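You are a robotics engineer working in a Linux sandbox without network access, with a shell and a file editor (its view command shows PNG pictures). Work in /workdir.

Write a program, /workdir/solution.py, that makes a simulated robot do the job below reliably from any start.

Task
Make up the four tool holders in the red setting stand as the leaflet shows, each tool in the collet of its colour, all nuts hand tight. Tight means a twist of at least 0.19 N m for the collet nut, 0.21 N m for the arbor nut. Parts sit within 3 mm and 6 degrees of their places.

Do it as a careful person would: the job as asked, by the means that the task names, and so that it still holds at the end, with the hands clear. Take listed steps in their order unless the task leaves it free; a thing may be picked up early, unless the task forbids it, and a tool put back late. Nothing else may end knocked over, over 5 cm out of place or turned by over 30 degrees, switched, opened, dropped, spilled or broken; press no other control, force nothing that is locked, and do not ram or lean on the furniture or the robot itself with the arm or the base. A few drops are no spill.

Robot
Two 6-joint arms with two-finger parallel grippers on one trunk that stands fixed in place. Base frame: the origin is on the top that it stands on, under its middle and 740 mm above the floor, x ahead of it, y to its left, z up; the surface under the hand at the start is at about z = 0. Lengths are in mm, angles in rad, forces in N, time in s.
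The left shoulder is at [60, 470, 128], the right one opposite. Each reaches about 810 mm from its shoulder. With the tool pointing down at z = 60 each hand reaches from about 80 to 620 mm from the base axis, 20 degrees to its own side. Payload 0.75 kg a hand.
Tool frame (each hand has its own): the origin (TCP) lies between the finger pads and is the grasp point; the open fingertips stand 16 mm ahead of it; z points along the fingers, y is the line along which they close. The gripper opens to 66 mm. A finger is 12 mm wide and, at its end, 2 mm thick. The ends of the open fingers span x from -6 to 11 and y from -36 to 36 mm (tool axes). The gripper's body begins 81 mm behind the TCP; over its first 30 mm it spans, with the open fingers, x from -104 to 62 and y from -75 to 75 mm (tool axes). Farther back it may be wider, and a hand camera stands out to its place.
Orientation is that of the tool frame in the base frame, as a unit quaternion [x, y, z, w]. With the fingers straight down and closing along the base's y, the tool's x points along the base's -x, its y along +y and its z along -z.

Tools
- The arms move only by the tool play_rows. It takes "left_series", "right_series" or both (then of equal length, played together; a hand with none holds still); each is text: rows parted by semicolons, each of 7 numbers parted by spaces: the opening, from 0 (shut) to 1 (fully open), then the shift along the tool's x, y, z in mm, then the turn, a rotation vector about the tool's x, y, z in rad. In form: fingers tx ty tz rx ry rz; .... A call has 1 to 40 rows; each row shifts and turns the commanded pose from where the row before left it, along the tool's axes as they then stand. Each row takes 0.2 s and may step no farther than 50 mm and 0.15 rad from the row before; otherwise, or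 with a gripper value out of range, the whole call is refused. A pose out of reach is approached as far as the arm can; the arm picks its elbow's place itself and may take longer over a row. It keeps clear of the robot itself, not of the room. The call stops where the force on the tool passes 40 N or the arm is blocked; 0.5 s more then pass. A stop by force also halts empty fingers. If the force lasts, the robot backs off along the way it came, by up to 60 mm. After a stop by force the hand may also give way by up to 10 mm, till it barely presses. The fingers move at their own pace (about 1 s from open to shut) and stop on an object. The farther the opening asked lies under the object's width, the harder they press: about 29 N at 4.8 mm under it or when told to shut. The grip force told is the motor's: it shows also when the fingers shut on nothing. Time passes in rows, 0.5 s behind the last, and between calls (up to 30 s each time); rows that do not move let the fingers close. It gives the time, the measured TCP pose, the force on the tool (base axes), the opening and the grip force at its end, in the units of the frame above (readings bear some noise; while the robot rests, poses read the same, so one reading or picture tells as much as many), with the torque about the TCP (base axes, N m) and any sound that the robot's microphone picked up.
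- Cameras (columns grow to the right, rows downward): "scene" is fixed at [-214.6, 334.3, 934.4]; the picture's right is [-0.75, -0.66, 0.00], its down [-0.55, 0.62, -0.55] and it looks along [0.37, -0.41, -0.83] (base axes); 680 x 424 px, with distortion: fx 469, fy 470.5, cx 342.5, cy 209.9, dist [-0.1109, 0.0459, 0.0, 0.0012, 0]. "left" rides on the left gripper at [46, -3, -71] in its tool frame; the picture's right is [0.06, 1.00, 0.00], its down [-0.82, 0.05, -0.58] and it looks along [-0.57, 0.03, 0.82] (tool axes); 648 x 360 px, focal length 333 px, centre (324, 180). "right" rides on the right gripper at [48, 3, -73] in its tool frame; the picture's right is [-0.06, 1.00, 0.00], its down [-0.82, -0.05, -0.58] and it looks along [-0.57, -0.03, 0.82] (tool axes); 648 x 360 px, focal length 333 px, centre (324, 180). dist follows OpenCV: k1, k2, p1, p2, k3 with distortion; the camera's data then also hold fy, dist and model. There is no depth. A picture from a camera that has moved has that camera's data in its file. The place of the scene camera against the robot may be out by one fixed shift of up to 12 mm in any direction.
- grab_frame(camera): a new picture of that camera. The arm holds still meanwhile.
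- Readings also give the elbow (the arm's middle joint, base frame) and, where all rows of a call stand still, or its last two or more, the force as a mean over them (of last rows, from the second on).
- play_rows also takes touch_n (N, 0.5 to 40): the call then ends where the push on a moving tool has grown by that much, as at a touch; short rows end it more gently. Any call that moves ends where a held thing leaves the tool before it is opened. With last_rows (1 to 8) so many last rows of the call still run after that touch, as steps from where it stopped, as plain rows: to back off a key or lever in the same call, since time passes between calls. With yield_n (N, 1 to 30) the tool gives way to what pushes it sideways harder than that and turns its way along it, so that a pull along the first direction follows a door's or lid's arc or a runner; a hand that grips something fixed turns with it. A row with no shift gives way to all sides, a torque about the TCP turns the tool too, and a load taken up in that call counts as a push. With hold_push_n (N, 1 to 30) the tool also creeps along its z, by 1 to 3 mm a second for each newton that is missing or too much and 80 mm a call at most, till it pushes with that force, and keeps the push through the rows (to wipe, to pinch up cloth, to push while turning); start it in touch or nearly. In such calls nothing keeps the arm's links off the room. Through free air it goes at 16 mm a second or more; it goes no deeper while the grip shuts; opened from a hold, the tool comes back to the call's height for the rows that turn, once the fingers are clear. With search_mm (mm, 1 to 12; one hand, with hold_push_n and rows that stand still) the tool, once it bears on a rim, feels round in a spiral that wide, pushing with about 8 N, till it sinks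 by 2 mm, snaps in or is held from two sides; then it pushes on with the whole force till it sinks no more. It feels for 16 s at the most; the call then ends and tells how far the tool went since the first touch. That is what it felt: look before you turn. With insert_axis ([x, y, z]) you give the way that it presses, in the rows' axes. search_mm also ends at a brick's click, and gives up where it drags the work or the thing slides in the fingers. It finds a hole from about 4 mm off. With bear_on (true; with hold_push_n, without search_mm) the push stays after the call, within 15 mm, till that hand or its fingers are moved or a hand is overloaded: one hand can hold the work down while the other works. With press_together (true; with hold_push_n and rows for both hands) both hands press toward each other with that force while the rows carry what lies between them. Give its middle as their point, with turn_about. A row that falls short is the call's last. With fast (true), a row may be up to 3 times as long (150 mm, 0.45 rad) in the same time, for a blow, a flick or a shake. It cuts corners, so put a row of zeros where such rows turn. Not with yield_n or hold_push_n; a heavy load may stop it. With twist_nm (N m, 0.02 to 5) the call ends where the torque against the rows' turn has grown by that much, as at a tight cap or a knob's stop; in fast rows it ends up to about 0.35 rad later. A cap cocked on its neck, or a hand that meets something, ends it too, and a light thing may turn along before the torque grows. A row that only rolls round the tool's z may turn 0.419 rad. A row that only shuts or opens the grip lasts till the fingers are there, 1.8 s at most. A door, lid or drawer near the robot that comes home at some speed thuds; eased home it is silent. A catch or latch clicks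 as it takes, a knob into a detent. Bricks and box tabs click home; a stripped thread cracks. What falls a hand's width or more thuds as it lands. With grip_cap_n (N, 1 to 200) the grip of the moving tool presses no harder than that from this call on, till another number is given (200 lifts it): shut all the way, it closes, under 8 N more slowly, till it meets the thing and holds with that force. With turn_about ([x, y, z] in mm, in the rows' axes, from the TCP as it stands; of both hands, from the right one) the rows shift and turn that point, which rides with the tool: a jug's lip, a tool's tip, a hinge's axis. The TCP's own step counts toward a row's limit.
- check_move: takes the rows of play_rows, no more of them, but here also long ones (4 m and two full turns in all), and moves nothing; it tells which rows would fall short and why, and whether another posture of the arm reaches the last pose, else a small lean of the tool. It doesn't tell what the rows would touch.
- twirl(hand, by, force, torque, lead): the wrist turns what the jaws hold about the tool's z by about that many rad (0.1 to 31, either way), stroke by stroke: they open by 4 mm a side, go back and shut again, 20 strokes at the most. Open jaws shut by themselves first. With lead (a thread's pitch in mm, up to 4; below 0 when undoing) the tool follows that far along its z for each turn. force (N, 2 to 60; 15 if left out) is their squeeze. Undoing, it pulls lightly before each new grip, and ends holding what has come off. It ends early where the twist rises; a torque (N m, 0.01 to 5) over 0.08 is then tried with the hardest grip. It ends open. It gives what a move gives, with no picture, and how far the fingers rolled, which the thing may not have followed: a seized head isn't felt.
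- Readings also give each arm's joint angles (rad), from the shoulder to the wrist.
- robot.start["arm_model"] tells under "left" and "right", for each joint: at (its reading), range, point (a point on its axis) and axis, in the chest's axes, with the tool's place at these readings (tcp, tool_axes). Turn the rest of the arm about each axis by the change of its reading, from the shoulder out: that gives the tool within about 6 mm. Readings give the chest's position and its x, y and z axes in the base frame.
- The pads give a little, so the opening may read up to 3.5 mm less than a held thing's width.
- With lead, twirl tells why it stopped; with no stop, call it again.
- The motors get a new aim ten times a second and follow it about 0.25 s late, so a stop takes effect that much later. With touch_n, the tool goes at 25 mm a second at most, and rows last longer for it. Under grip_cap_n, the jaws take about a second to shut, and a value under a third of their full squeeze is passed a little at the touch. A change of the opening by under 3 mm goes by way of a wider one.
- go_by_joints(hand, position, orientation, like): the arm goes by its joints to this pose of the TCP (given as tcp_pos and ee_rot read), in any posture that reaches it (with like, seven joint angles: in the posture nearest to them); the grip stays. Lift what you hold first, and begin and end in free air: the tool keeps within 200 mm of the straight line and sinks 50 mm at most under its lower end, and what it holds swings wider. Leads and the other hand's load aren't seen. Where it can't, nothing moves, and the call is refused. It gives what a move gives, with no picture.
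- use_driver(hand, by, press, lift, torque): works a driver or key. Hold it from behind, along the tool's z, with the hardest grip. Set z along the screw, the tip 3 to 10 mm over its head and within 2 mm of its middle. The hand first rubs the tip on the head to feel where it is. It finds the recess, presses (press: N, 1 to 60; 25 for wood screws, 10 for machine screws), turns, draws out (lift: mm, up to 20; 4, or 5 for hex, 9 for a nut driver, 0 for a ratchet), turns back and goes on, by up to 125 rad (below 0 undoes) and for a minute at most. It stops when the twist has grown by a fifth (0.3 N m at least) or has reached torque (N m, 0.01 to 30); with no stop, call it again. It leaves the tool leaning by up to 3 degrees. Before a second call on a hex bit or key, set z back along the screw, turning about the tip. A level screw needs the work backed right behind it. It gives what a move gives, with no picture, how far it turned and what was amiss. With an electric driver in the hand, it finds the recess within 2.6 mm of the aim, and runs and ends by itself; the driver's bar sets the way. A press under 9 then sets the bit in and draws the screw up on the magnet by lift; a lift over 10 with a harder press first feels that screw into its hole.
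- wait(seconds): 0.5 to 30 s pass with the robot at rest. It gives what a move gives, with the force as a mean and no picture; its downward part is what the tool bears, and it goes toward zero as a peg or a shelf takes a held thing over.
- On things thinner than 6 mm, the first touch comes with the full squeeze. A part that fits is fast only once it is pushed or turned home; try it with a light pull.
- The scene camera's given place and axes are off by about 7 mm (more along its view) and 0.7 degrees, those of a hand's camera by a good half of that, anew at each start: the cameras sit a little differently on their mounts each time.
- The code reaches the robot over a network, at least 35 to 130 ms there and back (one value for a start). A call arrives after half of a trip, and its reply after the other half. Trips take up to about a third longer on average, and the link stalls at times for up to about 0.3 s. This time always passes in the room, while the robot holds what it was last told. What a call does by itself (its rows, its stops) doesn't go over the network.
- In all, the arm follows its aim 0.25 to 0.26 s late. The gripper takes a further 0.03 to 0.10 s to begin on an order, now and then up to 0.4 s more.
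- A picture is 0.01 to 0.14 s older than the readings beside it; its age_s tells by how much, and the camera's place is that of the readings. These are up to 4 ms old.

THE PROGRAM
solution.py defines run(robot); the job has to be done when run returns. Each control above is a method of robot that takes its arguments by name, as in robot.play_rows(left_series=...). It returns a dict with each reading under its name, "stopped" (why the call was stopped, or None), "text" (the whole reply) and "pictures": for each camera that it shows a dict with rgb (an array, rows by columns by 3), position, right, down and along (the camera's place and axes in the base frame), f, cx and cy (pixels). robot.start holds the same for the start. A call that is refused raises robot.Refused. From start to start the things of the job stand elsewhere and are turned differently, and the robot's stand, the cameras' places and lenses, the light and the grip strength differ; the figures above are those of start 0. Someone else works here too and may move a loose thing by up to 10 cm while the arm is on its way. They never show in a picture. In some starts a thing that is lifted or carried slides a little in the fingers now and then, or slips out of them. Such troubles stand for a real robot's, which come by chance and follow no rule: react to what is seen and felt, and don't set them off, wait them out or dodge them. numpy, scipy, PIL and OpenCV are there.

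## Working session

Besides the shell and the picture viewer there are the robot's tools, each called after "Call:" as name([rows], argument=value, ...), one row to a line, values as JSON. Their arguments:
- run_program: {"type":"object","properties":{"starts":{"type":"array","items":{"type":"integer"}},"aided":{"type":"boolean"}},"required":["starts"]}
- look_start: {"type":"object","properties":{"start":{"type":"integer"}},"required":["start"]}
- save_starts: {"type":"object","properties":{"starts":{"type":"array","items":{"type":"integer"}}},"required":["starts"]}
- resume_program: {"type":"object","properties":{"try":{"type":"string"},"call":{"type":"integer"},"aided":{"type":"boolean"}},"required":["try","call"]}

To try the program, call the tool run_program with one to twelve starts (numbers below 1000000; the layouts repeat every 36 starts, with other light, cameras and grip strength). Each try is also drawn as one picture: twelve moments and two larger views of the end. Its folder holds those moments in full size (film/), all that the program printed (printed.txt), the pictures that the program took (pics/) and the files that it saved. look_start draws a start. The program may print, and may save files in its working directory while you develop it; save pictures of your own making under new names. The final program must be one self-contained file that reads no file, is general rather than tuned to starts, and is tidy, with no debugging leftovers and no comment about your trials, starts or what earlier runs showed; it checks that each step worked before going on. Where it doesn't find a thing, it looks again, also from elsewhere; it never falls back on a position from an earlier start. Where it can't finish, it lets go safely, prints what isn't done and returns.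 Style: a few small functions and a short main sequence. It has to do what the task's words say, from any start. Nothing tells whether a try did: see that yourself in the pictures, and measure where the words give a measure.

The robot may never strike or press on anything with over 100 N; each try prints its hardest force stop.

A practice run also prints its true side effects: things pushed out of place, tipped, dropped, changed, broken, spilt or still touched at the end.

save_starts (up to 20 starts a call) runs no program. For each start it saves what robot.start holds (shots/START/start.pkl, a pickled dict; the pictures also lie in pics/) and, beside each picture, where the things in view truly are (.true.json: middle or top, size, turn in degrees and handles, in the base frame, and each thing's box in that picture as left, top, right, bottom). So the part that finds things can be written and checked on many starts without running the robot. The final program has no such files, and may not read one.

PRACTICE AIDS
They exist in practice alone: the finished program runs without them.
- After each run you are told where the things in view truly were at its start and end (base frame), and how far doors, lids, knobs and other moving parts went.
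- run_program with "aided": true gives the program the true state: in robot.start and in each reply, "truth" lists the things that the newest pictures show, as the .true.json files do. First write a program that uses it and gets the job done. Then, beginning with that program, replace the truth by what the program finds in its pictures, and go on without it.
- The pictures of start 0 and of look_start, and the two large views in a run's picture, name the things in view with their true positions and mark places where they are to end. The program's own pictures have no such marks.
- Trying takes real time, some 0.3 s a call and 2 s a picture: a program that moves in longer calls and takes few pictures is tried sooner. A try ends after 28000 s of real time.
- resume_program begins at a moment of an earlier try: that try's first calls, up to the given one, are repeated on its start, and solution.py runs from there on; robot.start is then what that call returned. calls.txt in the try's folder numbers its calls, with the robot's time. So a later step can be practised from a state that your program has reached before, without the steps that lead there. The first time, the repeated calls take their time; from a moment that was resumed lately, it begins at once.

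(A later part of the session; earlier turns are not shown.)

View /workdir/tmp/a.png

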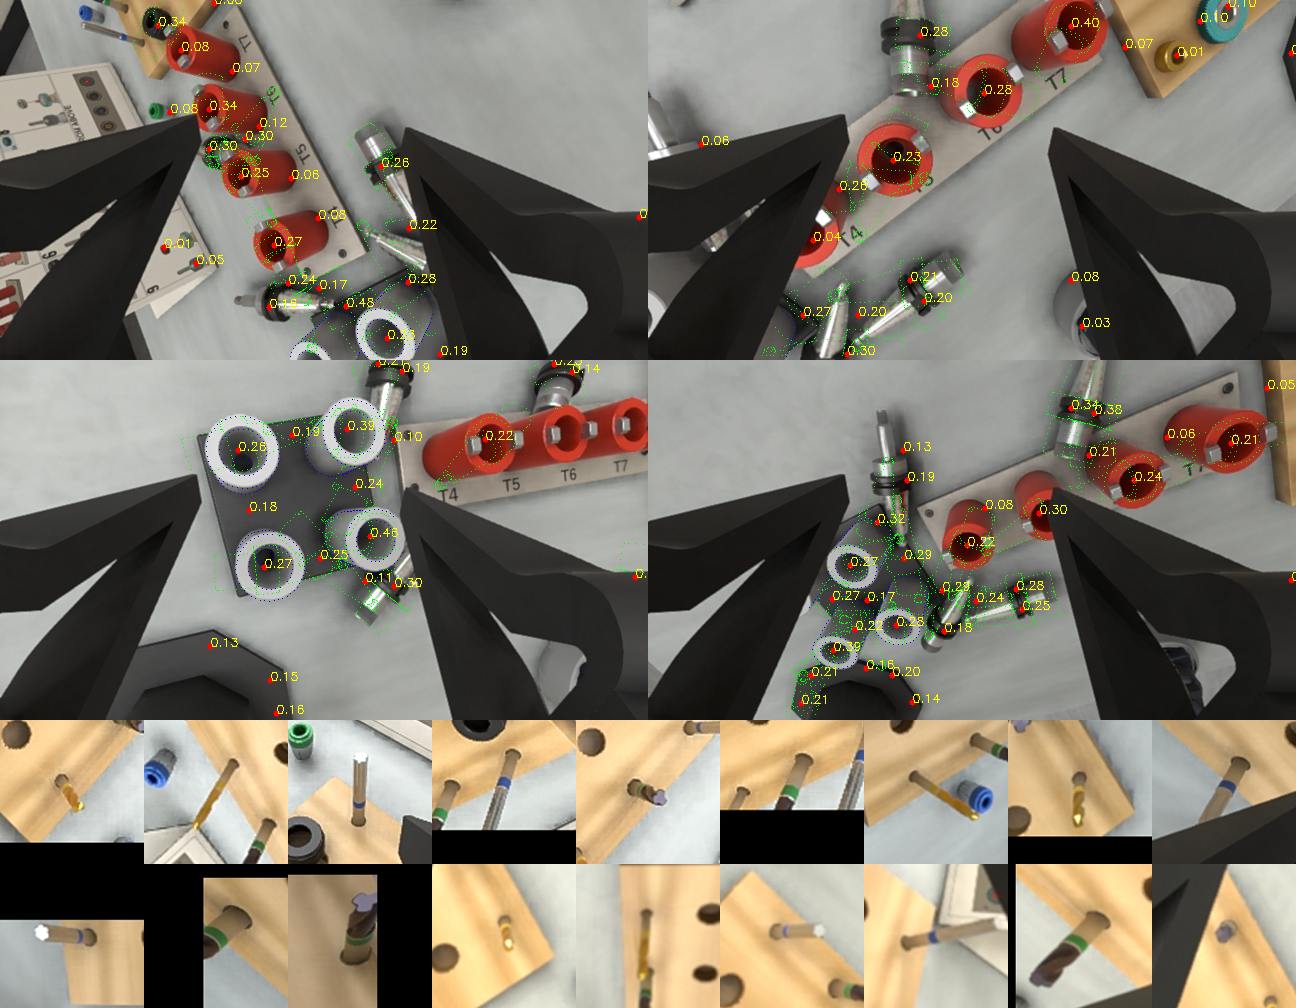

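```bash
cd /workdir && ls && cat build.sh && wc -l src/*.py dev/*.py && cat src/a_geometry.py src/b_solids.py
```

```text
build.sh
crop.py
dev
last.sh
lib.py
mont.py
off.py
pics
rect.py
runs
shots
show.py
showlog.py
solution.py
src
start0
t1.py
t10.py
t11.py
t12.py
t13.py
t14.py
t15.py
t16.py
t17.py
t18.py
t19.py
t2.py
t3.py
t4.py
t5.py
t6.py
t7.py
t8.py
t9.py
tmp
truths.py
#!/bin/sh
cd /workdir; cat src/[a-z]_*.py > lib.py; cat lib.py dev/hooks.py "$@" > solution.py; python -c "import ast;ast.parse(open('solution.py').read())"
   90 src/a_geometry.py
  172 src/b_solids.py
  212 src/c_vision.py
  147 src/d_arm.py
  126 src/e_room.py
  213 src/f_cell.py
  192 src/g_find.py
   23 dev/e1.py
   29 dev/e2.py
    8 dev/e3.py
   37 dev/hooks.py
   58 dev/k0.py
   26 dev/r1.py
   22 dev/r2.py
   23 dev/v0.py
 1378 total
"""Makes up the four tool holders in the red setting stand.

Both arms first calibrate their joints and hand cameras on the stand and survey the table. Each part is then
looked at from close by, carried to its place in the leaflet's order and checked there.
Lengths are in mm, angles in rad. A pose is a 4 x 4 matrix; a part's z runs along its axis, upward when fitted.
"""
import cv2
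import numpy as np
from scipy.optimize import least_squares
from scipy.spatial.transform import Rotation

X, Y, Z = 0, 1, 2
UP = np.array([0.0, 0.0, 1.0])


class Trouble(Exception):
    """A step did not work."""


# ---------------------------------------------------------------- poses

def spin(axis, angle):
    """Pose(s) turned about one axis."""
    i, j = (axis + 1) % 3, (axis + 2) % 3
    pose = np.zeros(np.shape(angle) + (4, 4))
    pose[..., axis, axis] = pose[..., 3, 3] = 1
    pose[..., i, i] = pose[..., j, j] = np.cos(angle)
    pose[..., j, i] = np.sin(angle)
    pose[..., i, j] = -np.sin(angle)
    return pose


def shift(vector):
    pose = np.tile(np.eye(4), np.shape(vector)[:-1] + (1, 1))
    pose[..., :3, 3] = vector
    return pose


def inverse(pose):
    return np.linalg.inv(pose)


def place(pose):
    return pose[..., :3, 3]


def carried(pose, points):
    """Points of a frame, given in the frame's parent."""
    return points @ np.swapaxes(pose[..., :3, :3], -1, -2) + pose[..., None, :3, 3]


def to_twist(pose):
    """A pose as rotation vector and shift."""
    return np.concatenate([Rotation.from_matrix(pose[..., :3, :3]).as_rotvec(), place(pose)], -1)


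def from_twist(twist):
    pose = shift(twist[..., 3:])
    pose[..., :3, :3] = Rotation.from_rotvec(twist[..., :3]).as_matrix()
    return pose


def length(vector):
    return np.linalg.norm(vector, axis=-1)


def unit(vector):
    return vector / (length(vector)[..., None] + 1e-12)


def pointing(point, axis):
    """Pose(s) at a point with z along an axis."""
    axis = np.asarray(axis, float)
    lean = np.arctan2(length(axis[..., :2]), axis[..., 2])
    return shift(point) @ spin(Z, np.arctan2(axis[..., 1], axis[..., 0])) @ spin(Y, lean)


def grid(*axes):
    """All combinations of the given values, one per row."""
    return np.stack(np.meshgrid(*axes, indexing="ij"), -1).reshape(-1, len(axes)).astype(float)


def span(low, high, step):
    return np.linspace(low, high, int(np.ceil(abs(high - low) / step)) + 1)


def circle(count):
    return np.arange(count) * 2 * np.pi / count


# ---------------------------------------------------------------- shapes

# Look of each material: hue and its tolerance (degrees), range of saturation, range of brightness (table = 1).
MATERIALS = {
    "any": (0, 999, -1, 9, -1, 99),
    "steel": (0, 999, -1, 9, -1, 99),
    "dark": (0, 999, -1, 9, -1, 0.55),
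    "white": (0, 999, -1, 0.2, 0.6, 99),
    "red": (4, 14, 0.45, 9, 0.15, 99),
    "wood": (32, 10, 0.22, 0.6, 0.5, 99),
    "yellow": (52, 14, 0.45, 9, 0.45, 99),
    "brass": (40, 15, 0.5, 9, 0.2, 99),
    "green": (125, 32, 0.28, 9, 0.15, 99),
    "teal": (180, 14, 0.25, 9, 0.15, 99),
    "blue": (224, 18, 0.3, 9, 0.15, 99),
}
NAMES = list(MATERIALS)
LOOKS = np.array(list(MATERIALS.values()), np.float32)


class Solid:
    """A turned part. Its outline lists (radius, height, material from there on): outward, up and back in."""

    def __init__(self, *outline):
        self.start = np.array([corner[:2] for corner in outline], float)
        step = np.roll(self.start, -1, 0) - self.start
        self.size = length(step)
        self.way = unit(step)
        self.normal = self.way[:, ::-1] * [1, -1]
        self.offset = (self.normal * self.start).sum(1)
        self.material = np.array([NAMES.index(corner[2]) for corner in outline])
        self.radius, self.top = self.start.max(0)
        self.bottom = self.start[:, 1].min()
        self.middle = (self.top + self.bottom) / 2
        self.bound = np.hypot(self.radius, self.top - self.middle)
        self.skin = self.surface(2.0)

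    def surface(self, step):
        """Points spread over the surface."""
        rings = np.vstack([a + span(0, size, step)[:, None] * way for a, way, size in zip(self.start, self.way, self.size)])
        points = [(r * np.cos(a), r * np.sin(a), h) for r, h in rings for a in circle(int(2 * np.pi * r / step) + 1)]
        return np.array(points)

    def cast(self, eye, rays):
        """Distance to the surface along unit rays (infinite for a miss) and the stretch of the outline that is hit."""
        out, up = self.normal.T
        a, b, c = (rays[:, :2] ** 2).sum(1)[:, None], rays[:, :2] @ eye[:2, None], eye[:2] @ eye[:2]
        u, v = self.offset - up * eye[2], up * rays[:, 2:]
        root = out ** 2 * (b * b - a * c) + 2 * b * u * v + a * u * u + c * v * v
        reach = -(out ** 2 * b + u * v + out * np.sqrt(np.abs(root))) / (out ** 2 * a - v * v + 1e-15)
        r = np.sqrt(np.abs(a * reach ** 2 + 2 * b * reach + c)) - self.start[:, 0]
        h = eye[2] + reach * rays[:, 2:] - self.start[:, 1]
        along = r * self.way[:, 0] + h * self.way[:, 1]
        hit = (root >= -1e-9) & (reach > 0) & (np.abs(r * out + h * up) < 0.01) & (along >= 0) & (along <= self.size)
        reach = np.where(hit, reach, np.inf)
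        return reach.min(1), reach.argmin(1)

    def edges(self, eye, step):
        """Points on rims and contours as seen from the eye, their tangents and the two stretches that meet there."""
        points, tangents, stretches = [], [], []
        for i, ((r, h), (out, up), way) in enumerate(zip(self.start, self.normal, self.way)):
            if r > 0:
                a = circle(int(np.clip(2 * np.pi * r / step, 12, 64)))
                points.append(np.c_[r * np.cos(a), r * np.sin(a), h + 0 * a])
                tangents.append(np.c_[-np.sin(a), np.cos(a), 0 * a])
                stretches.append(np.tile([i, (i - 1) % len(self.start)], (len(a), 1)))
            cosine = (self.offset[i] - up * eye[2]) / (out * length(eye[:2]) + 1e-9)
            if out > 0.3 and abs(cosine) < 1:
                count = int(np.clip(self.size[i] / step, 1, 16))
                line = self.start[i] + (np.arange(count)[:, None] + 0.5) / count * self.size[i] * way
                for a in np.arctan2(eye[1], eye[0]) + np.array([-1, 1]) * np.arccos(cosine):
                    points.append(line[:, [0, 0, 1]] * [np.cos(a), np.sin(a), 1])
                    tangents.append(np.tile(way[[0, 0, 1]] * [np.cos(a), np.sin(a), 1], (count, 1)))
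                    stretches.append(np.full((count, 2), i))
        return np.vstack(points), np.vstack(tangents), np.vstack(stretches)


def ring(inner, outer, height, wall, face):
    return Solid((inner, 0, face), (outer, 0, wall), (outer, height, face), (inner, height, wall))


def holder(*nose):
    """A steep-taper holder; its origin lies on the face of the flange that rests on the pot."""
    return Solid((0, -70, "steel"), (4, -70, "steel"), (5.5, -67, "steel"), (5.5, -63, "steel"), (3.5, -61, "steel"),
                 (3.5, -53, "steel"), (8, -53, "steel"), (15.9, 0, "dark"), (22.7, 0, "dark"), (22.7, 20.5, "dark"),
                 *[(r, h, "steel") for r, h in nose])


def collet(bore, colour):
    return Solid((bore, 0, "steel"), (9.5, 0, "steel"), (12.3, 21, colour), (12.5, 21, colour), (12.5, 31, colour),
                 (9.7, 31, colour), (9.7, 34, colour), (bore + 0.9, 34, colour), (bore, 33, colour), (bore, 21, "steel"))


def cutter(radius, height, colour):
    return Solid((0, 0, "steel"), (radius, 0, "steel"), (radius, 43, colour), (radius, 51, "steel"),
                 (radius, height, "steel"), (0, height, "steel"))


POT = Solid((8, 13, "red"), (26.66, 13, "red"), (26.66, 83.4, "red"), (26.06, 84, "red"), (17.08, 84, "red"))
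POT_PITCH = 85.0
CHUCK = holder((16, 20.5), (16, 56), (12.3, 56), (9.5, 35), (0, 35))
ARBOR = holder((17.5, 20.5), (17.5, 34), (8, 34), (8, 72), (5.7, 72), (5.7, 84), (0, 84))
COLLET_NUT = Solid((16, 0, "dark"), (21.2, 0, "dark"), (21.2, 17, "dark"), (19.5, 17, "dark"), (19.5, 22, "dark"),
                   (10.6, 22, "dark"), (10.6, 18, "dark"), (16, 18, "dark"))
BRUSH = Solid((8.2, 0, "steel"), (15.5, 0, "teal"), (27.5, 0, "teal"), (27.5, 14, "teal"), (15.5, 14, "steel"), (8.2, 14, "steel"))
RACK_POT = Solid((8, 10, "any"), (26.5, 10, "any"), (26.5, 80, "white"), (17.3, 80, "any"))
RACK_PITCH = 90.0


class Kind:
    """A kind of part. Its mark is a patch of one material (or its hole): where on the axis it lies, and its radius."""

    def __init__(self, name, solid, count, mark, mark_height, mark_radius):
        self.name, self.solid, self.count = name, solid, count
        self.mark, self.mark_height, self.mark_radius = mark, mark_height, mark_radius


KINDS = {kind.name: kind for kind in [
    Kind("brush", BRUSH, 1, "teal", 12, 28),
    Kind("arbor nut", ring(6.2, 15.6, 14, "red", "red"), 1, "red", 10, 16),
    Kind("yellow collet", collet(4.3, "yellow"), 1, "yellow", 28, 12),
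    Kind("blue collet", collet(5.3, "blue"), 1, "blue", 28, 12),
    Kind("green collet", collet(6.3, "green"), 1, "green", 28, 12),
    Kind("collet nut", COLLET_NUT, 3, "dark", 14, 22),
    Kind("washer", ring(8.4, 18, 9, "steel", "white"), 1, "hole", 9, 8),
    Kind("spacer", ring(8.6, 15, 16, "brass", "steel"), 1, "hole", 16, 8),
    Kind("reamer", cutter(5, 100, "blue"), 1, "blue", 47, 5),
    Kind("end mill", cutter(6, 83, "green"), 1, "green", 47, 5),
    Kind("drill", cutter(4, 95, "yellow"), 1, "yellow", 47, 4),
    Kind("arbor", ARBOR, 1, "dark", 10, 15),
    Kind("chuck", CHUCK, 3, "dark", 10, 15),
]}
HOLDERS, CUTTERS = ("chuck", "arbor"), ("drill", "reamer", "end mill")


class Thing:
    """A solid at a pose."""

    def __init__(self, name, solid, pose):
        self.name, self.solid, self.pose = name, solid, pose

    @property
    def centre(self):
        return place(self.pose) + self.solid.middle * self.axis

    @property
    def axis(self):
        return self.pose[:3, Z]

    def at(self, pose):
        return Thing(self.name, self.solid, pose)

    def skin(self):
        return carried(self.pose, self.solid.skin)


def first_hits(things, eye, rays):
    """For each ray: distance, number of the thing (-1 for none), stretch and material of the first surface."""
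    reach = np.full(len(rays), np.inf)
    which, stretch, material = np.full(len(rays), -1), np.full(len(rays), -1), np.zeros(len(rays), int)
    for number, thing in enumerate(things):
        offset = thing.centre - eye
        near = np.flatnonzero(offset @ offset - np.maximum(rays @ offset, 0) ** 2 < thing.solid.bound ** 2)
        if len(near):
            turn = thing.pose[:3, :3]
            distance, hit = thing.solid.cast((eye - place(thing.pose)) @ turn, rays[near] @ turn)
            nearer = distance < reach[near]
            near, hit = near[nearer], hit[nearer]
            reach[near], which[near], stretch[near], material[near] = distance[nearer], number, hit, thing.solid.material[hit]
    return reach, which, stretch, material
```

```bash
cd /workdir && cat src/c_vision.py src/d_arm.py
```

```text
# ---------------------------------------------------------------- pictures

WIDTH, HEIGHT = 648, 360
# Outline of a finger as its camera sees it: tool x, y beyond half the opening, z.
FINGER_OUTLINE = np.array([[18.5, 27.8, -40], [8.2, 0.3, 16], [-1.5, -0.3, 16], [-21.2, 4.4, -50]])


# Plans of the table have rows along x and columns along y.
PLAN_CORNER, PLAN_SHAPE, PLAN_CELL = np.array([-120.0, -860.0]), (440, 820), 2.0


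def plan_cells(points):
    index = np.clip(np.round((points[..., :2] - PLAN_CORNER) / PLAN_CELL), 0, np.array(PLAN_SHAPE) - 1).astype(int)
    return index[..., 0], index[..., 1]


def plan_points(marked, height):
    """The marked cells of a plan as points on a level."""
    cells = np.argwhere(marked)
    return np.c_[cells * PLAN_CELL + PLAN_CORNER, np.full(len(cells), height)]


def likeness(hsv, material):
    """How well colours fit materials (by number), from 0 to 1."""
    hue, tolerance, pale, rich, dim, bright = np.moveaxis(LOOKS[material], -1, 0)
    h, s, v = np.moveaxis(hsv, -1, 0)
    margin = np.minimum((tolerance - np.abs((h - hue + 180) % 360 - 180)) / 8, np.minimum(s - pale, rich - s) / 0.2)
    return np.clip(0.5 + np.minimum(margin, np.minimum(v - dim, bright - v) / 0.2), 0, 1)


def sample(image, pixels):
    """Values of a picture between its pixels; these come as a table of rows and columns."""
    return cv2.remap(image, pixels.astype(np.float32), None, cv2.INTER_LINEAR, borderMode=cv2.BORDER_REPLICATE)


class View:
    """A hand camera's picture. Its pose follows the arm's calibration."""

    def __init__(self, arm, rgb, reading, gap):
        self.arm, self.rgb, self.reading, self.gap = arm, rgb, reading, gap
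        self.update()

    def update(self):
        self.tool = self.arm.tool_at(self.reading + self.arm.offsets)
        self.pose = self.tool @ self.arm.mount
        self.eye = place(self.pose)
        self.free = self.arm.lens.between_fingers(self.arm.mount, self.gap)

    def project(self, points):
        return self.arm.lens.project((points - self.eye) @ self.pose[:3, :3])

    def rays(self, pixels):
        return self.arm.lens.rays(pixels) @ self.pose[:3, :3].T

    def on_level(self, pixels, height):
        rays = self.rays(pixels)
        return self.eye + rays * ((height - self.eye[Z]) / np.minimum(rays[..., 2:], -0.01))

    def shows(self, pixels):
        return lookup(self.free, pixels)

    def hsv(self, colours):
        return cv2.cvtColor((colours / self.arm.lens.grey).astype(np.float32), cv2.COLOR_RGB2HSV)

    def mask(self, material):
        return likeness(self.hsv(self.rgb), NAMES.index(material))

    def plan(self, image, height):
        """A picture of this view, laid onto a level; zero where it is not seen or too far off."""
        lens = self.arm.lens
        level = np.array([[0, PLAN_CELL, PLAN_CORNER[X]], [PLAN_CELL, 0, PLAN_CORNER[Y]], [0, 0, height], [0, 0, 1]])
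        onto = np.array([[lens.focal, 0, lens.centre[0]], [0, lens.focal, lens.centre[1]], [0, 0, 1]]) @ inverse(self.pose)[:3] @ level
        plan = cv2.warpPerspective(image.astype(np.float32), onto, PLAN_SHAPE[::-1], flags=cv2.INTER_LINEAR | cv2.WARP_INVERSE_MAP)
        rows, columns = np.ogrid[:PLAN_SHAPE[0], :PLAN_SHAPE[1]]
        below = (self.eye[:2] - PLAN_CORNER) / PLAN_CELL
        near = (rows - below[X]) ** 2 + (columns - below[Y]) ** 2 < (1.6 * (self.eye[Z] - height) / PLAN_CELL) ** 2
        return plan * (near & (onto[2, 0] * columns + onto[2, 1] * rows + onto[2, 2] > 0))


def lookup(mask, pixels):
    """A picture mask at pixels; those outside take the values of its border."""
    column, row = np.moveaxis(np.clip(np.round(pixels), 0, [WIDTH - 1, HEIGHT - 1]).astype(int), -1, 0)
    return mask[row, column]


class Lens:
    def __init__(self, picture):
        self.focal = picture["f"]
        self.centre = np.array([picture["cx"], picture["cy"]]) - 0.5
        self.grey = np.full(3, 170.0)

    def project(self, points):
        depth = points[..., 2:]
        return np.where(depth > 5, points[..., :2] / np.maximum(depth, 5) * self.focal + self.centre, -1e4)

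    def rays(self, pixels):
        flat = (pixels - self.centre) / self.focal
        return unit(np.concatenate([flat, np.ones_like(flat[..., :1])], -1))

    def finger_corners(self, mount, gap, side):
        return self.project(carried(inverse(mount), (FINGER_OUTLINE + [0, gap / 2, 0]) * [1, side, 1]))

    def between_fingers(self, mount, gap):
        """The part of the picture that the fingers leave free."""
        free = np.zeros((HEIGHT, WIDTH), np.uint8)
        free[3:-3, 3:-3] = 1
        for side in (-1, 1):
            outer, upper, lower, inner = self.finger_corners(mount, gap, side)
            wedge = np.array([upper + 900 * unit(outer - upper), upper, lower, lower + 900 * unit(inner - lower)], np.int32)
            cv2.fillPoly(free, [wedge], 0)
            cv2.polylines(free, [wedge], True, 0, 9)
        return free.astype(bool)

    def balance(self, views):
        """Takes the table's grey as the measure of colour and brightness."""
        colours = np.vstack([view.rgb[::4, ::4][view.free[::4, ::4]] for view in views]).astype(float)
        plain = colours[(np.ptp(colours, axis=1) < 0.25 * colours.max(1)) & (colours.max(1) > 70)]
        self.grey = np.median(plain, axis=0)


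def visible_edges(view, things, others):
    """Edge points of the things in a view, their directions across the edge and the materials on either side."""
    points, tangents, stretches, owners = [], [], [], []
    for number, thing in enumerate(things):
        eye = carried(inverse(thing.pose), view.eye[None])[0]
        p, t, s = thing.solid.edges(eye, 4 * length(thing.centre - view.eye) / view.arm.lens.focal)
        points.append(carried(thing.pose, p))
        tangents.append(t @ thing.pose[:3, :3].T)
        stretches.append(s)
        owners.append(np.full(len(p), number))
    points, tangents, stretches, owners = map(np.concatenate, (points, tangents, stretches, owners))
    pixels = view.project(points)
    across = unit(view.project(points + 0.1 * tangents) - pixels)[:, ::-1] * [1, -1]
    shown = view.shows(pixels)
    points, stretches, owners, pixels, across = (a[shown] for a in (points, stretches, owners, pixels, across))
    beside = pixels + np.array([-2.2, -0.3, 0.3, 2.2])[:, None, None] * across
    _, which, stretch, material = (a.reshape(4, -1) for a in first_hits(things + others, view.eye, view.rays(beside).reshape(-1, 3)))
    face = which * 100 + stretch
    borders = ((which[1:3] == owners) & (stretch[1:3, :, None] == stretches).any(2)).any(0) & (face[1] != face[2])
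    outline = (which[1] != which[2]) | (material[1] != material[2])
    wide = (face[0] == face[1]) & (face[2] == face[3])
    keep = borders & (wide | outline & (material[0] == material[1]) & (material[2] == material[3]))
    return points[keep], across[keep], material[[0, 3]].T[keep]


def find_edges(view, pixels, across, materials, window):
    """Seeks the picture's edge across each expected one: how far off it lies (pixels) and how sure it is (0 to 1)."""
    steps = np.arange(-window - 2.5, window + 2.6, 0.5)
    line = pixels[:, None] + steps[:, None] * across[:, None]
    along = across[:, None, ::-1] * [1, -1]
    colours = sum(sample(view.rgb, line + k * along).astype(np.float32) for k in (-1, 0, 1)) / 3
    slope = length(colours[:, 2:] - colours[:, :-2]) / view.arm.lens.grey.mean()
    before, peak, after = slope[:, 2:-4], slope[:, 3:-3], slope[:, 4:-2]
    hsv = view.hsv(colours)
    first, second = likeness(hsv, materials[:, :1]), likeness(hsv, materials[:, 1:])
    distinct = (materials > NAMES.index("steel")) & (materials[:, :1] != materials[:, 1:])
    sure = peak ** 2 / (peak ** 2 + 0.08 ** 2) * (peak >= before) * (peak >= after) * view.shows(line[:, 4:-4])
    sure *= first[:, :-8] * second[:, 8:] * (1 - 0.7 * distinct[:, :1] * first[:, 8:]) * (1 - 0.7 * distinct[:, 1:] * second[:, :-8])
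    best = np.arange(len(pixels)), (sure * peak ** 0.3 * np.exp(-0.5 * (steps[4:-4] / window) ** 2)).argmax(1)
    fine = 0.25 * (after - before)[best] / np.maximum(2 * peak - before - after, 1e-6)[best]
    return steps[4:-4][best[1]] + np.clip(fine, -0.25, 0.25), sure[best]


def edge_equations(view, pose, points, across):
    """Pixel positions of points fixed to a pose, and how these move across their edges with the pose's twist."""
    seen = carried(inverse(view.pose) @ pose, points)
    pixels = view.arm.lens.project(seen)
    pull = np.c_[across, -(across * seen[:, :2]).sum(1) / seen[:, 2]] * view.arm.lens.focal / seen[:, 2:]
    pull = pull @ view.pose[:3, :3].T @ pose[:3, :3]
    return pixels, np.c_[np.cross(points, pull), pull]


def fit_edges(views, things, others, pose, doubt, windows):
    """Moves things, as one body with the given pose, onto their edges in the views.

    The doubt is the covariance of the pose's twist. Returns the new pose, the information that the pictures give
    on it and the share of the expected edges that was found.
    """
    guess, prior = pose, np.linalg.inv(doubt)
    information, share = np.zeros((6, 6)), 0.0
    for window in windows:
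        moved = [thing.at(pose @ inverse(guess) @ thing.pose) for thing in things]
        found = []
        for view in views:
            points, across, materials = visible_edges(view, moved, others)
            if len(points):
                pixels = view.project(points)
                off, sure = find_edges(view, pixels, across, materials, window)
                found.append((view, carried(inverse(pose), points), across, pixels + off[:, None] * across, sure))
        if sum(len(entry[1]) for entry in found) < 10:
            return guess, np.zeros((6, 6)), 0.0
        for step in range(4):
            misses, slopes = [], []
            for view, points, across, goal, _ in found:
                pixels, slope = edge_equations(view, pose, points, across)
                misses.append(((goal - pixels) * across).sum(1))
                slopes.append(slope)
            miss, slope, sure = np.concatenate(misses), np.vstack(slopes), np.concatenate([entry[4] for entry in found])
            scale = max(0.5, window / (1 + 1.5 * step))
            weight = sure / (1 + (miss / scale) ** 2) ** 2 / (1 + scale) ** 2
            information = slope.T @ (slope * weight[:, None])
            pull = slope.T @ (weight * miss) - prior @ to_twist(inverse(guess) @ pose)
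            pose = pose @ from_twist(np.linalg.solve(information + prior, pull))
        share = np.mean(sure * (np.abs(miss) < 1.2))
    return pose, information, share


def doubt_of(turn, move):
    """Covariance of a twist from the standard errors of its turn and its shift."""
    return np.diag(np.r_[np.broadcast_to(turn, 3), np.broadcast_to(move, 3)].astype(float) ** 2)


# ---------------------------------------------------------------- arms

UPPER_ARM, FOREARM, HAND = np.array([59.55, 0, 300.0]), 300.0, 199.9
ELBOW_SET = np.arctan2(UPPER_ARM[X], UPPER_ARM[Z])
# The joints stay in these ranges, clear of their stops, a straight elbow and a straight wrist.
JOINT_LOW = np.array([-2.2, -1.6, 0.42, -2.9, 0.2, -2.95])
JOINT_HIGH = np.array([2.2, 1.17, 2.9, 2.9, 2.14, 2.95])
FRICTION = np.array([0.005, 0.0085, 0.009, 0.003, 0.003, 0.005])   # how far each joint trails its command
OPEN = 66.0


def link_poses(joints):
    """Poses of the forearm and of the tool in the shoulder's frame."""
    q = np.moveaxis(joints, -1, 0)
    forearm = spin(Z, q[0]) @ spin(Y, q[1]) @ shift(UPPER_ARM) @ spin(Y, q[2])
    return forearm, forearm @ shift(FOREARM * UP) @ spin(Z, q[3]) @ spin(Y, q[4]) @ spin(Z, q[5]) @ shift(HAND * UP)


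def joints_for(tool):
    """Joints for tool poses in the shoulder's frame; NaN where the wrist is out of reach."""
    wrist = place(tool) - HAND * tool[..., :3, Z]
    out, upper = length(wrist[..., :2]), length(UPPER_ARM)
    cosine = (length(wrist) ** 2 - upper ** 2 - FOREARM ** 2) / (2 * upper * FOREARM)
    bend = np.arccos(np.where((np.abs(cosine) < 1) & (out > 90), cosine, np.nan))
    waist = np.arctan2(wrist[..., Y], wrist[..., X])
    lean = np.arctan2(out, wrist[..., Z]) - np.arctan2(FOREARM * np.sin(bend), upper + FOREARM * np.cos(bend))
    m = spin(Y, -lean - bend) @ spin(Z, -waist) @ tool
    return np.stack([waist, lean - ELBOW_SET, bend + ELBOW_SET, np.arctan2(m[..., 1, 2], m[..., 0, 2]),
                     np.arccos(np.clip(m[..., 2, 2], -1, 1)), np.arctan2(m[..., 2, 1], -m[..., 2, 0])], -1)


def sag(joints):
    """How far gravity pulls the joints beyond their commands."""
    q = np.moveaxis(joints, -1, 0)
    upper, fore = np.sin(q[1] + ELBOW_SET), np.sin(q[1] + q[2])
    pitch = np.cos(q[1] + q[2]) * np.cos(q[3]) * np.sin(q[4]) + fore * np.cos(q[4])
    return np.stack([0 * fore, 0.010 * upper + 0.009 * fore + 0.003 * pitch, 0.012 * fore + 0.004 * pitch,
                     0 * fore, 0.006 * pitch, 0 * fore], -1)


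def straight(start, end, step=12.0):
    """Poses from one to another along a line, the first left out."""
    twist = to_twist(inverse(start) @ end)
    count = int(max(length(twist[3:]) / step, length(twist[:3]) / 0.148)) + 1
    return start @ from_twist(np.linspace(0, 1, count + 1)[1:, None] * twist)


class Arm:
    """One arm with its gripper and camera. Poses and joints are the true ones, as far as the calibration knows them."""

    def __init__(self, robot, side):
        self.robot, self.side = robot, side
        self.sign = 1 if side == "left" else -1
        self.built_shoulder = np.add(robot.start["arm_model"][side]["point"][1], robot.start["chest position"])
        self.read(robot.start)
        picture = robot.start["pictures"][side]
        camera = shift(picture["position"])
        camera[:3, :3] = Rotation.from_matrix(np.transpose([picture["right"], picture["down"], picture["along"]])).as_matrix()
        told = shift(robot.start[side + "_tcp_pos"])
        told[:3, :3] = Rotation.from_quat(robot.start[side + "_ee_rot"]).as_matrix()
        self.built_mount = inverse(told) @ camera
        self.lens = Lens(picture)
        self.set_errors(np.zeros(15))
        self.opening = OPEN
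        self.held, self.in_hand = None, None
        self.forget_command()

    def set_errors(self, errors):
        """Takes the joints' offsets (6), the twist of the camera on its mount (6) and the shoulder's shift (3)."""
        self.errors, self.offsets = errors, errors[:6]
        self.mount = self.built_mount @ from_twist(errors[6:12])
        self.base = shift(self.built_shoulder + errors[12:])

    def read(self, reply):
        angles = np.delete(reply[self.side + "_joint angles"], 2)
        self.reading = angles * [-self.sign, 1, 1, -self.sign, 1, -self.sign]
        self.gap = reply[self.side + "_finger_gap"]
        return reply

    def forget_command(self):
        """Assumes the command that would hold the arm where it is."""
        self.bias = -sag(self.reading)
        self.command = self.reading + self.bias

    @property
    def joints(self):
        return self.reading + self.offsets

    @property
    def tool(self):
        return self.tool_at(self.joints)

    def tool_at(self, joints):
        return self.base @ link_poses(joints)[1]

    def solve(self, tool):
        """Joints for tool poses; NaN where they cannot be reached."""
        joints = joints_for(inverse(self.base) @ tool)
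        reading = joints - self.offsets
        return np.where(((reading > JOINT_LOW) & (reading < JOINT_HIGH)).all(-1)[..., None], joints, np.nan)

    def rows(self, commands):
        """Rows of play_rows that lead through commanded joints, in steps that are small enough."""
        poses = [link_poses(self.command)[1]]
        for pose in link_poses(commands)[1]:
            poses.extend(straight(poses[-1], pose, 49.0))
        steps = to_twist(inverse(np.array(poses[:-1])) @ np.array(poses[1:]))
        return [self.row(step) for step in steps]

    def row(self, step=np.zeros(6)):
        return " ".join(f"{value:.5f}" for value in (self.opening / OPEN, *step[3:], *step[:3]))

    def play(self, rows, **options):
        for first in range(0, len(rows), 40):
            reply = self.read(self.robot.play_rows(**{self.side + "_series": ";".join(rows[first:first + 40])}, **options))
            if reply["stopped"]:
                break
        return reply

    def follow(self, path, free=True, **options):
        """Moves through joints, leading each joint by its friction. In free air the joints' pull is learned anew."""
        path = np.vstack([self.joints, path]) - self.offsets
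        lead, leads = np.clip((self.command - self.reading - self.bias) / FRICTION, -1, 1), []
        for step in np.diff(path, axis=0):
            lead = np.where(np.abs(step) > 0.001, np.sign(step), lead)
            leads.append(lead * FRICTION)
        commands = path[1:] + self.bias + sag(path[0]) - sag(path[1:]) + leads
        reply = self.play(self.rows(commands), **options)
        self.command = commands[-1]
        self.bias = self.bias + sag(path[0]) - sag(self.reading)
        if reply["stopped"]:
            self.forget_command()
        elif free:
            lag = self.command - self.reading
            moved = ((self.reading - path[0]) * lead > 0.002) | (np.abs(self.reading - path[0]) > 0.03)
            self.bias = np.clip(np.where(moved, (self.bias + lag - lead * FRICTION) / 2, self.bias), lag - FRICTION, lag + FRICTION)
        return reply

    def look(self):
        picture = self.robot.grab_frame(camera=self.side)["pictures"][self.side]
        return View(self, np.ascontiguousarray(picture["rgb"]), self.reading, self.gap)

    def set_opening(self, opening):
        self.opening = float(np.clip(opening, 0, OPEN))
        self.play([self.row()])
```

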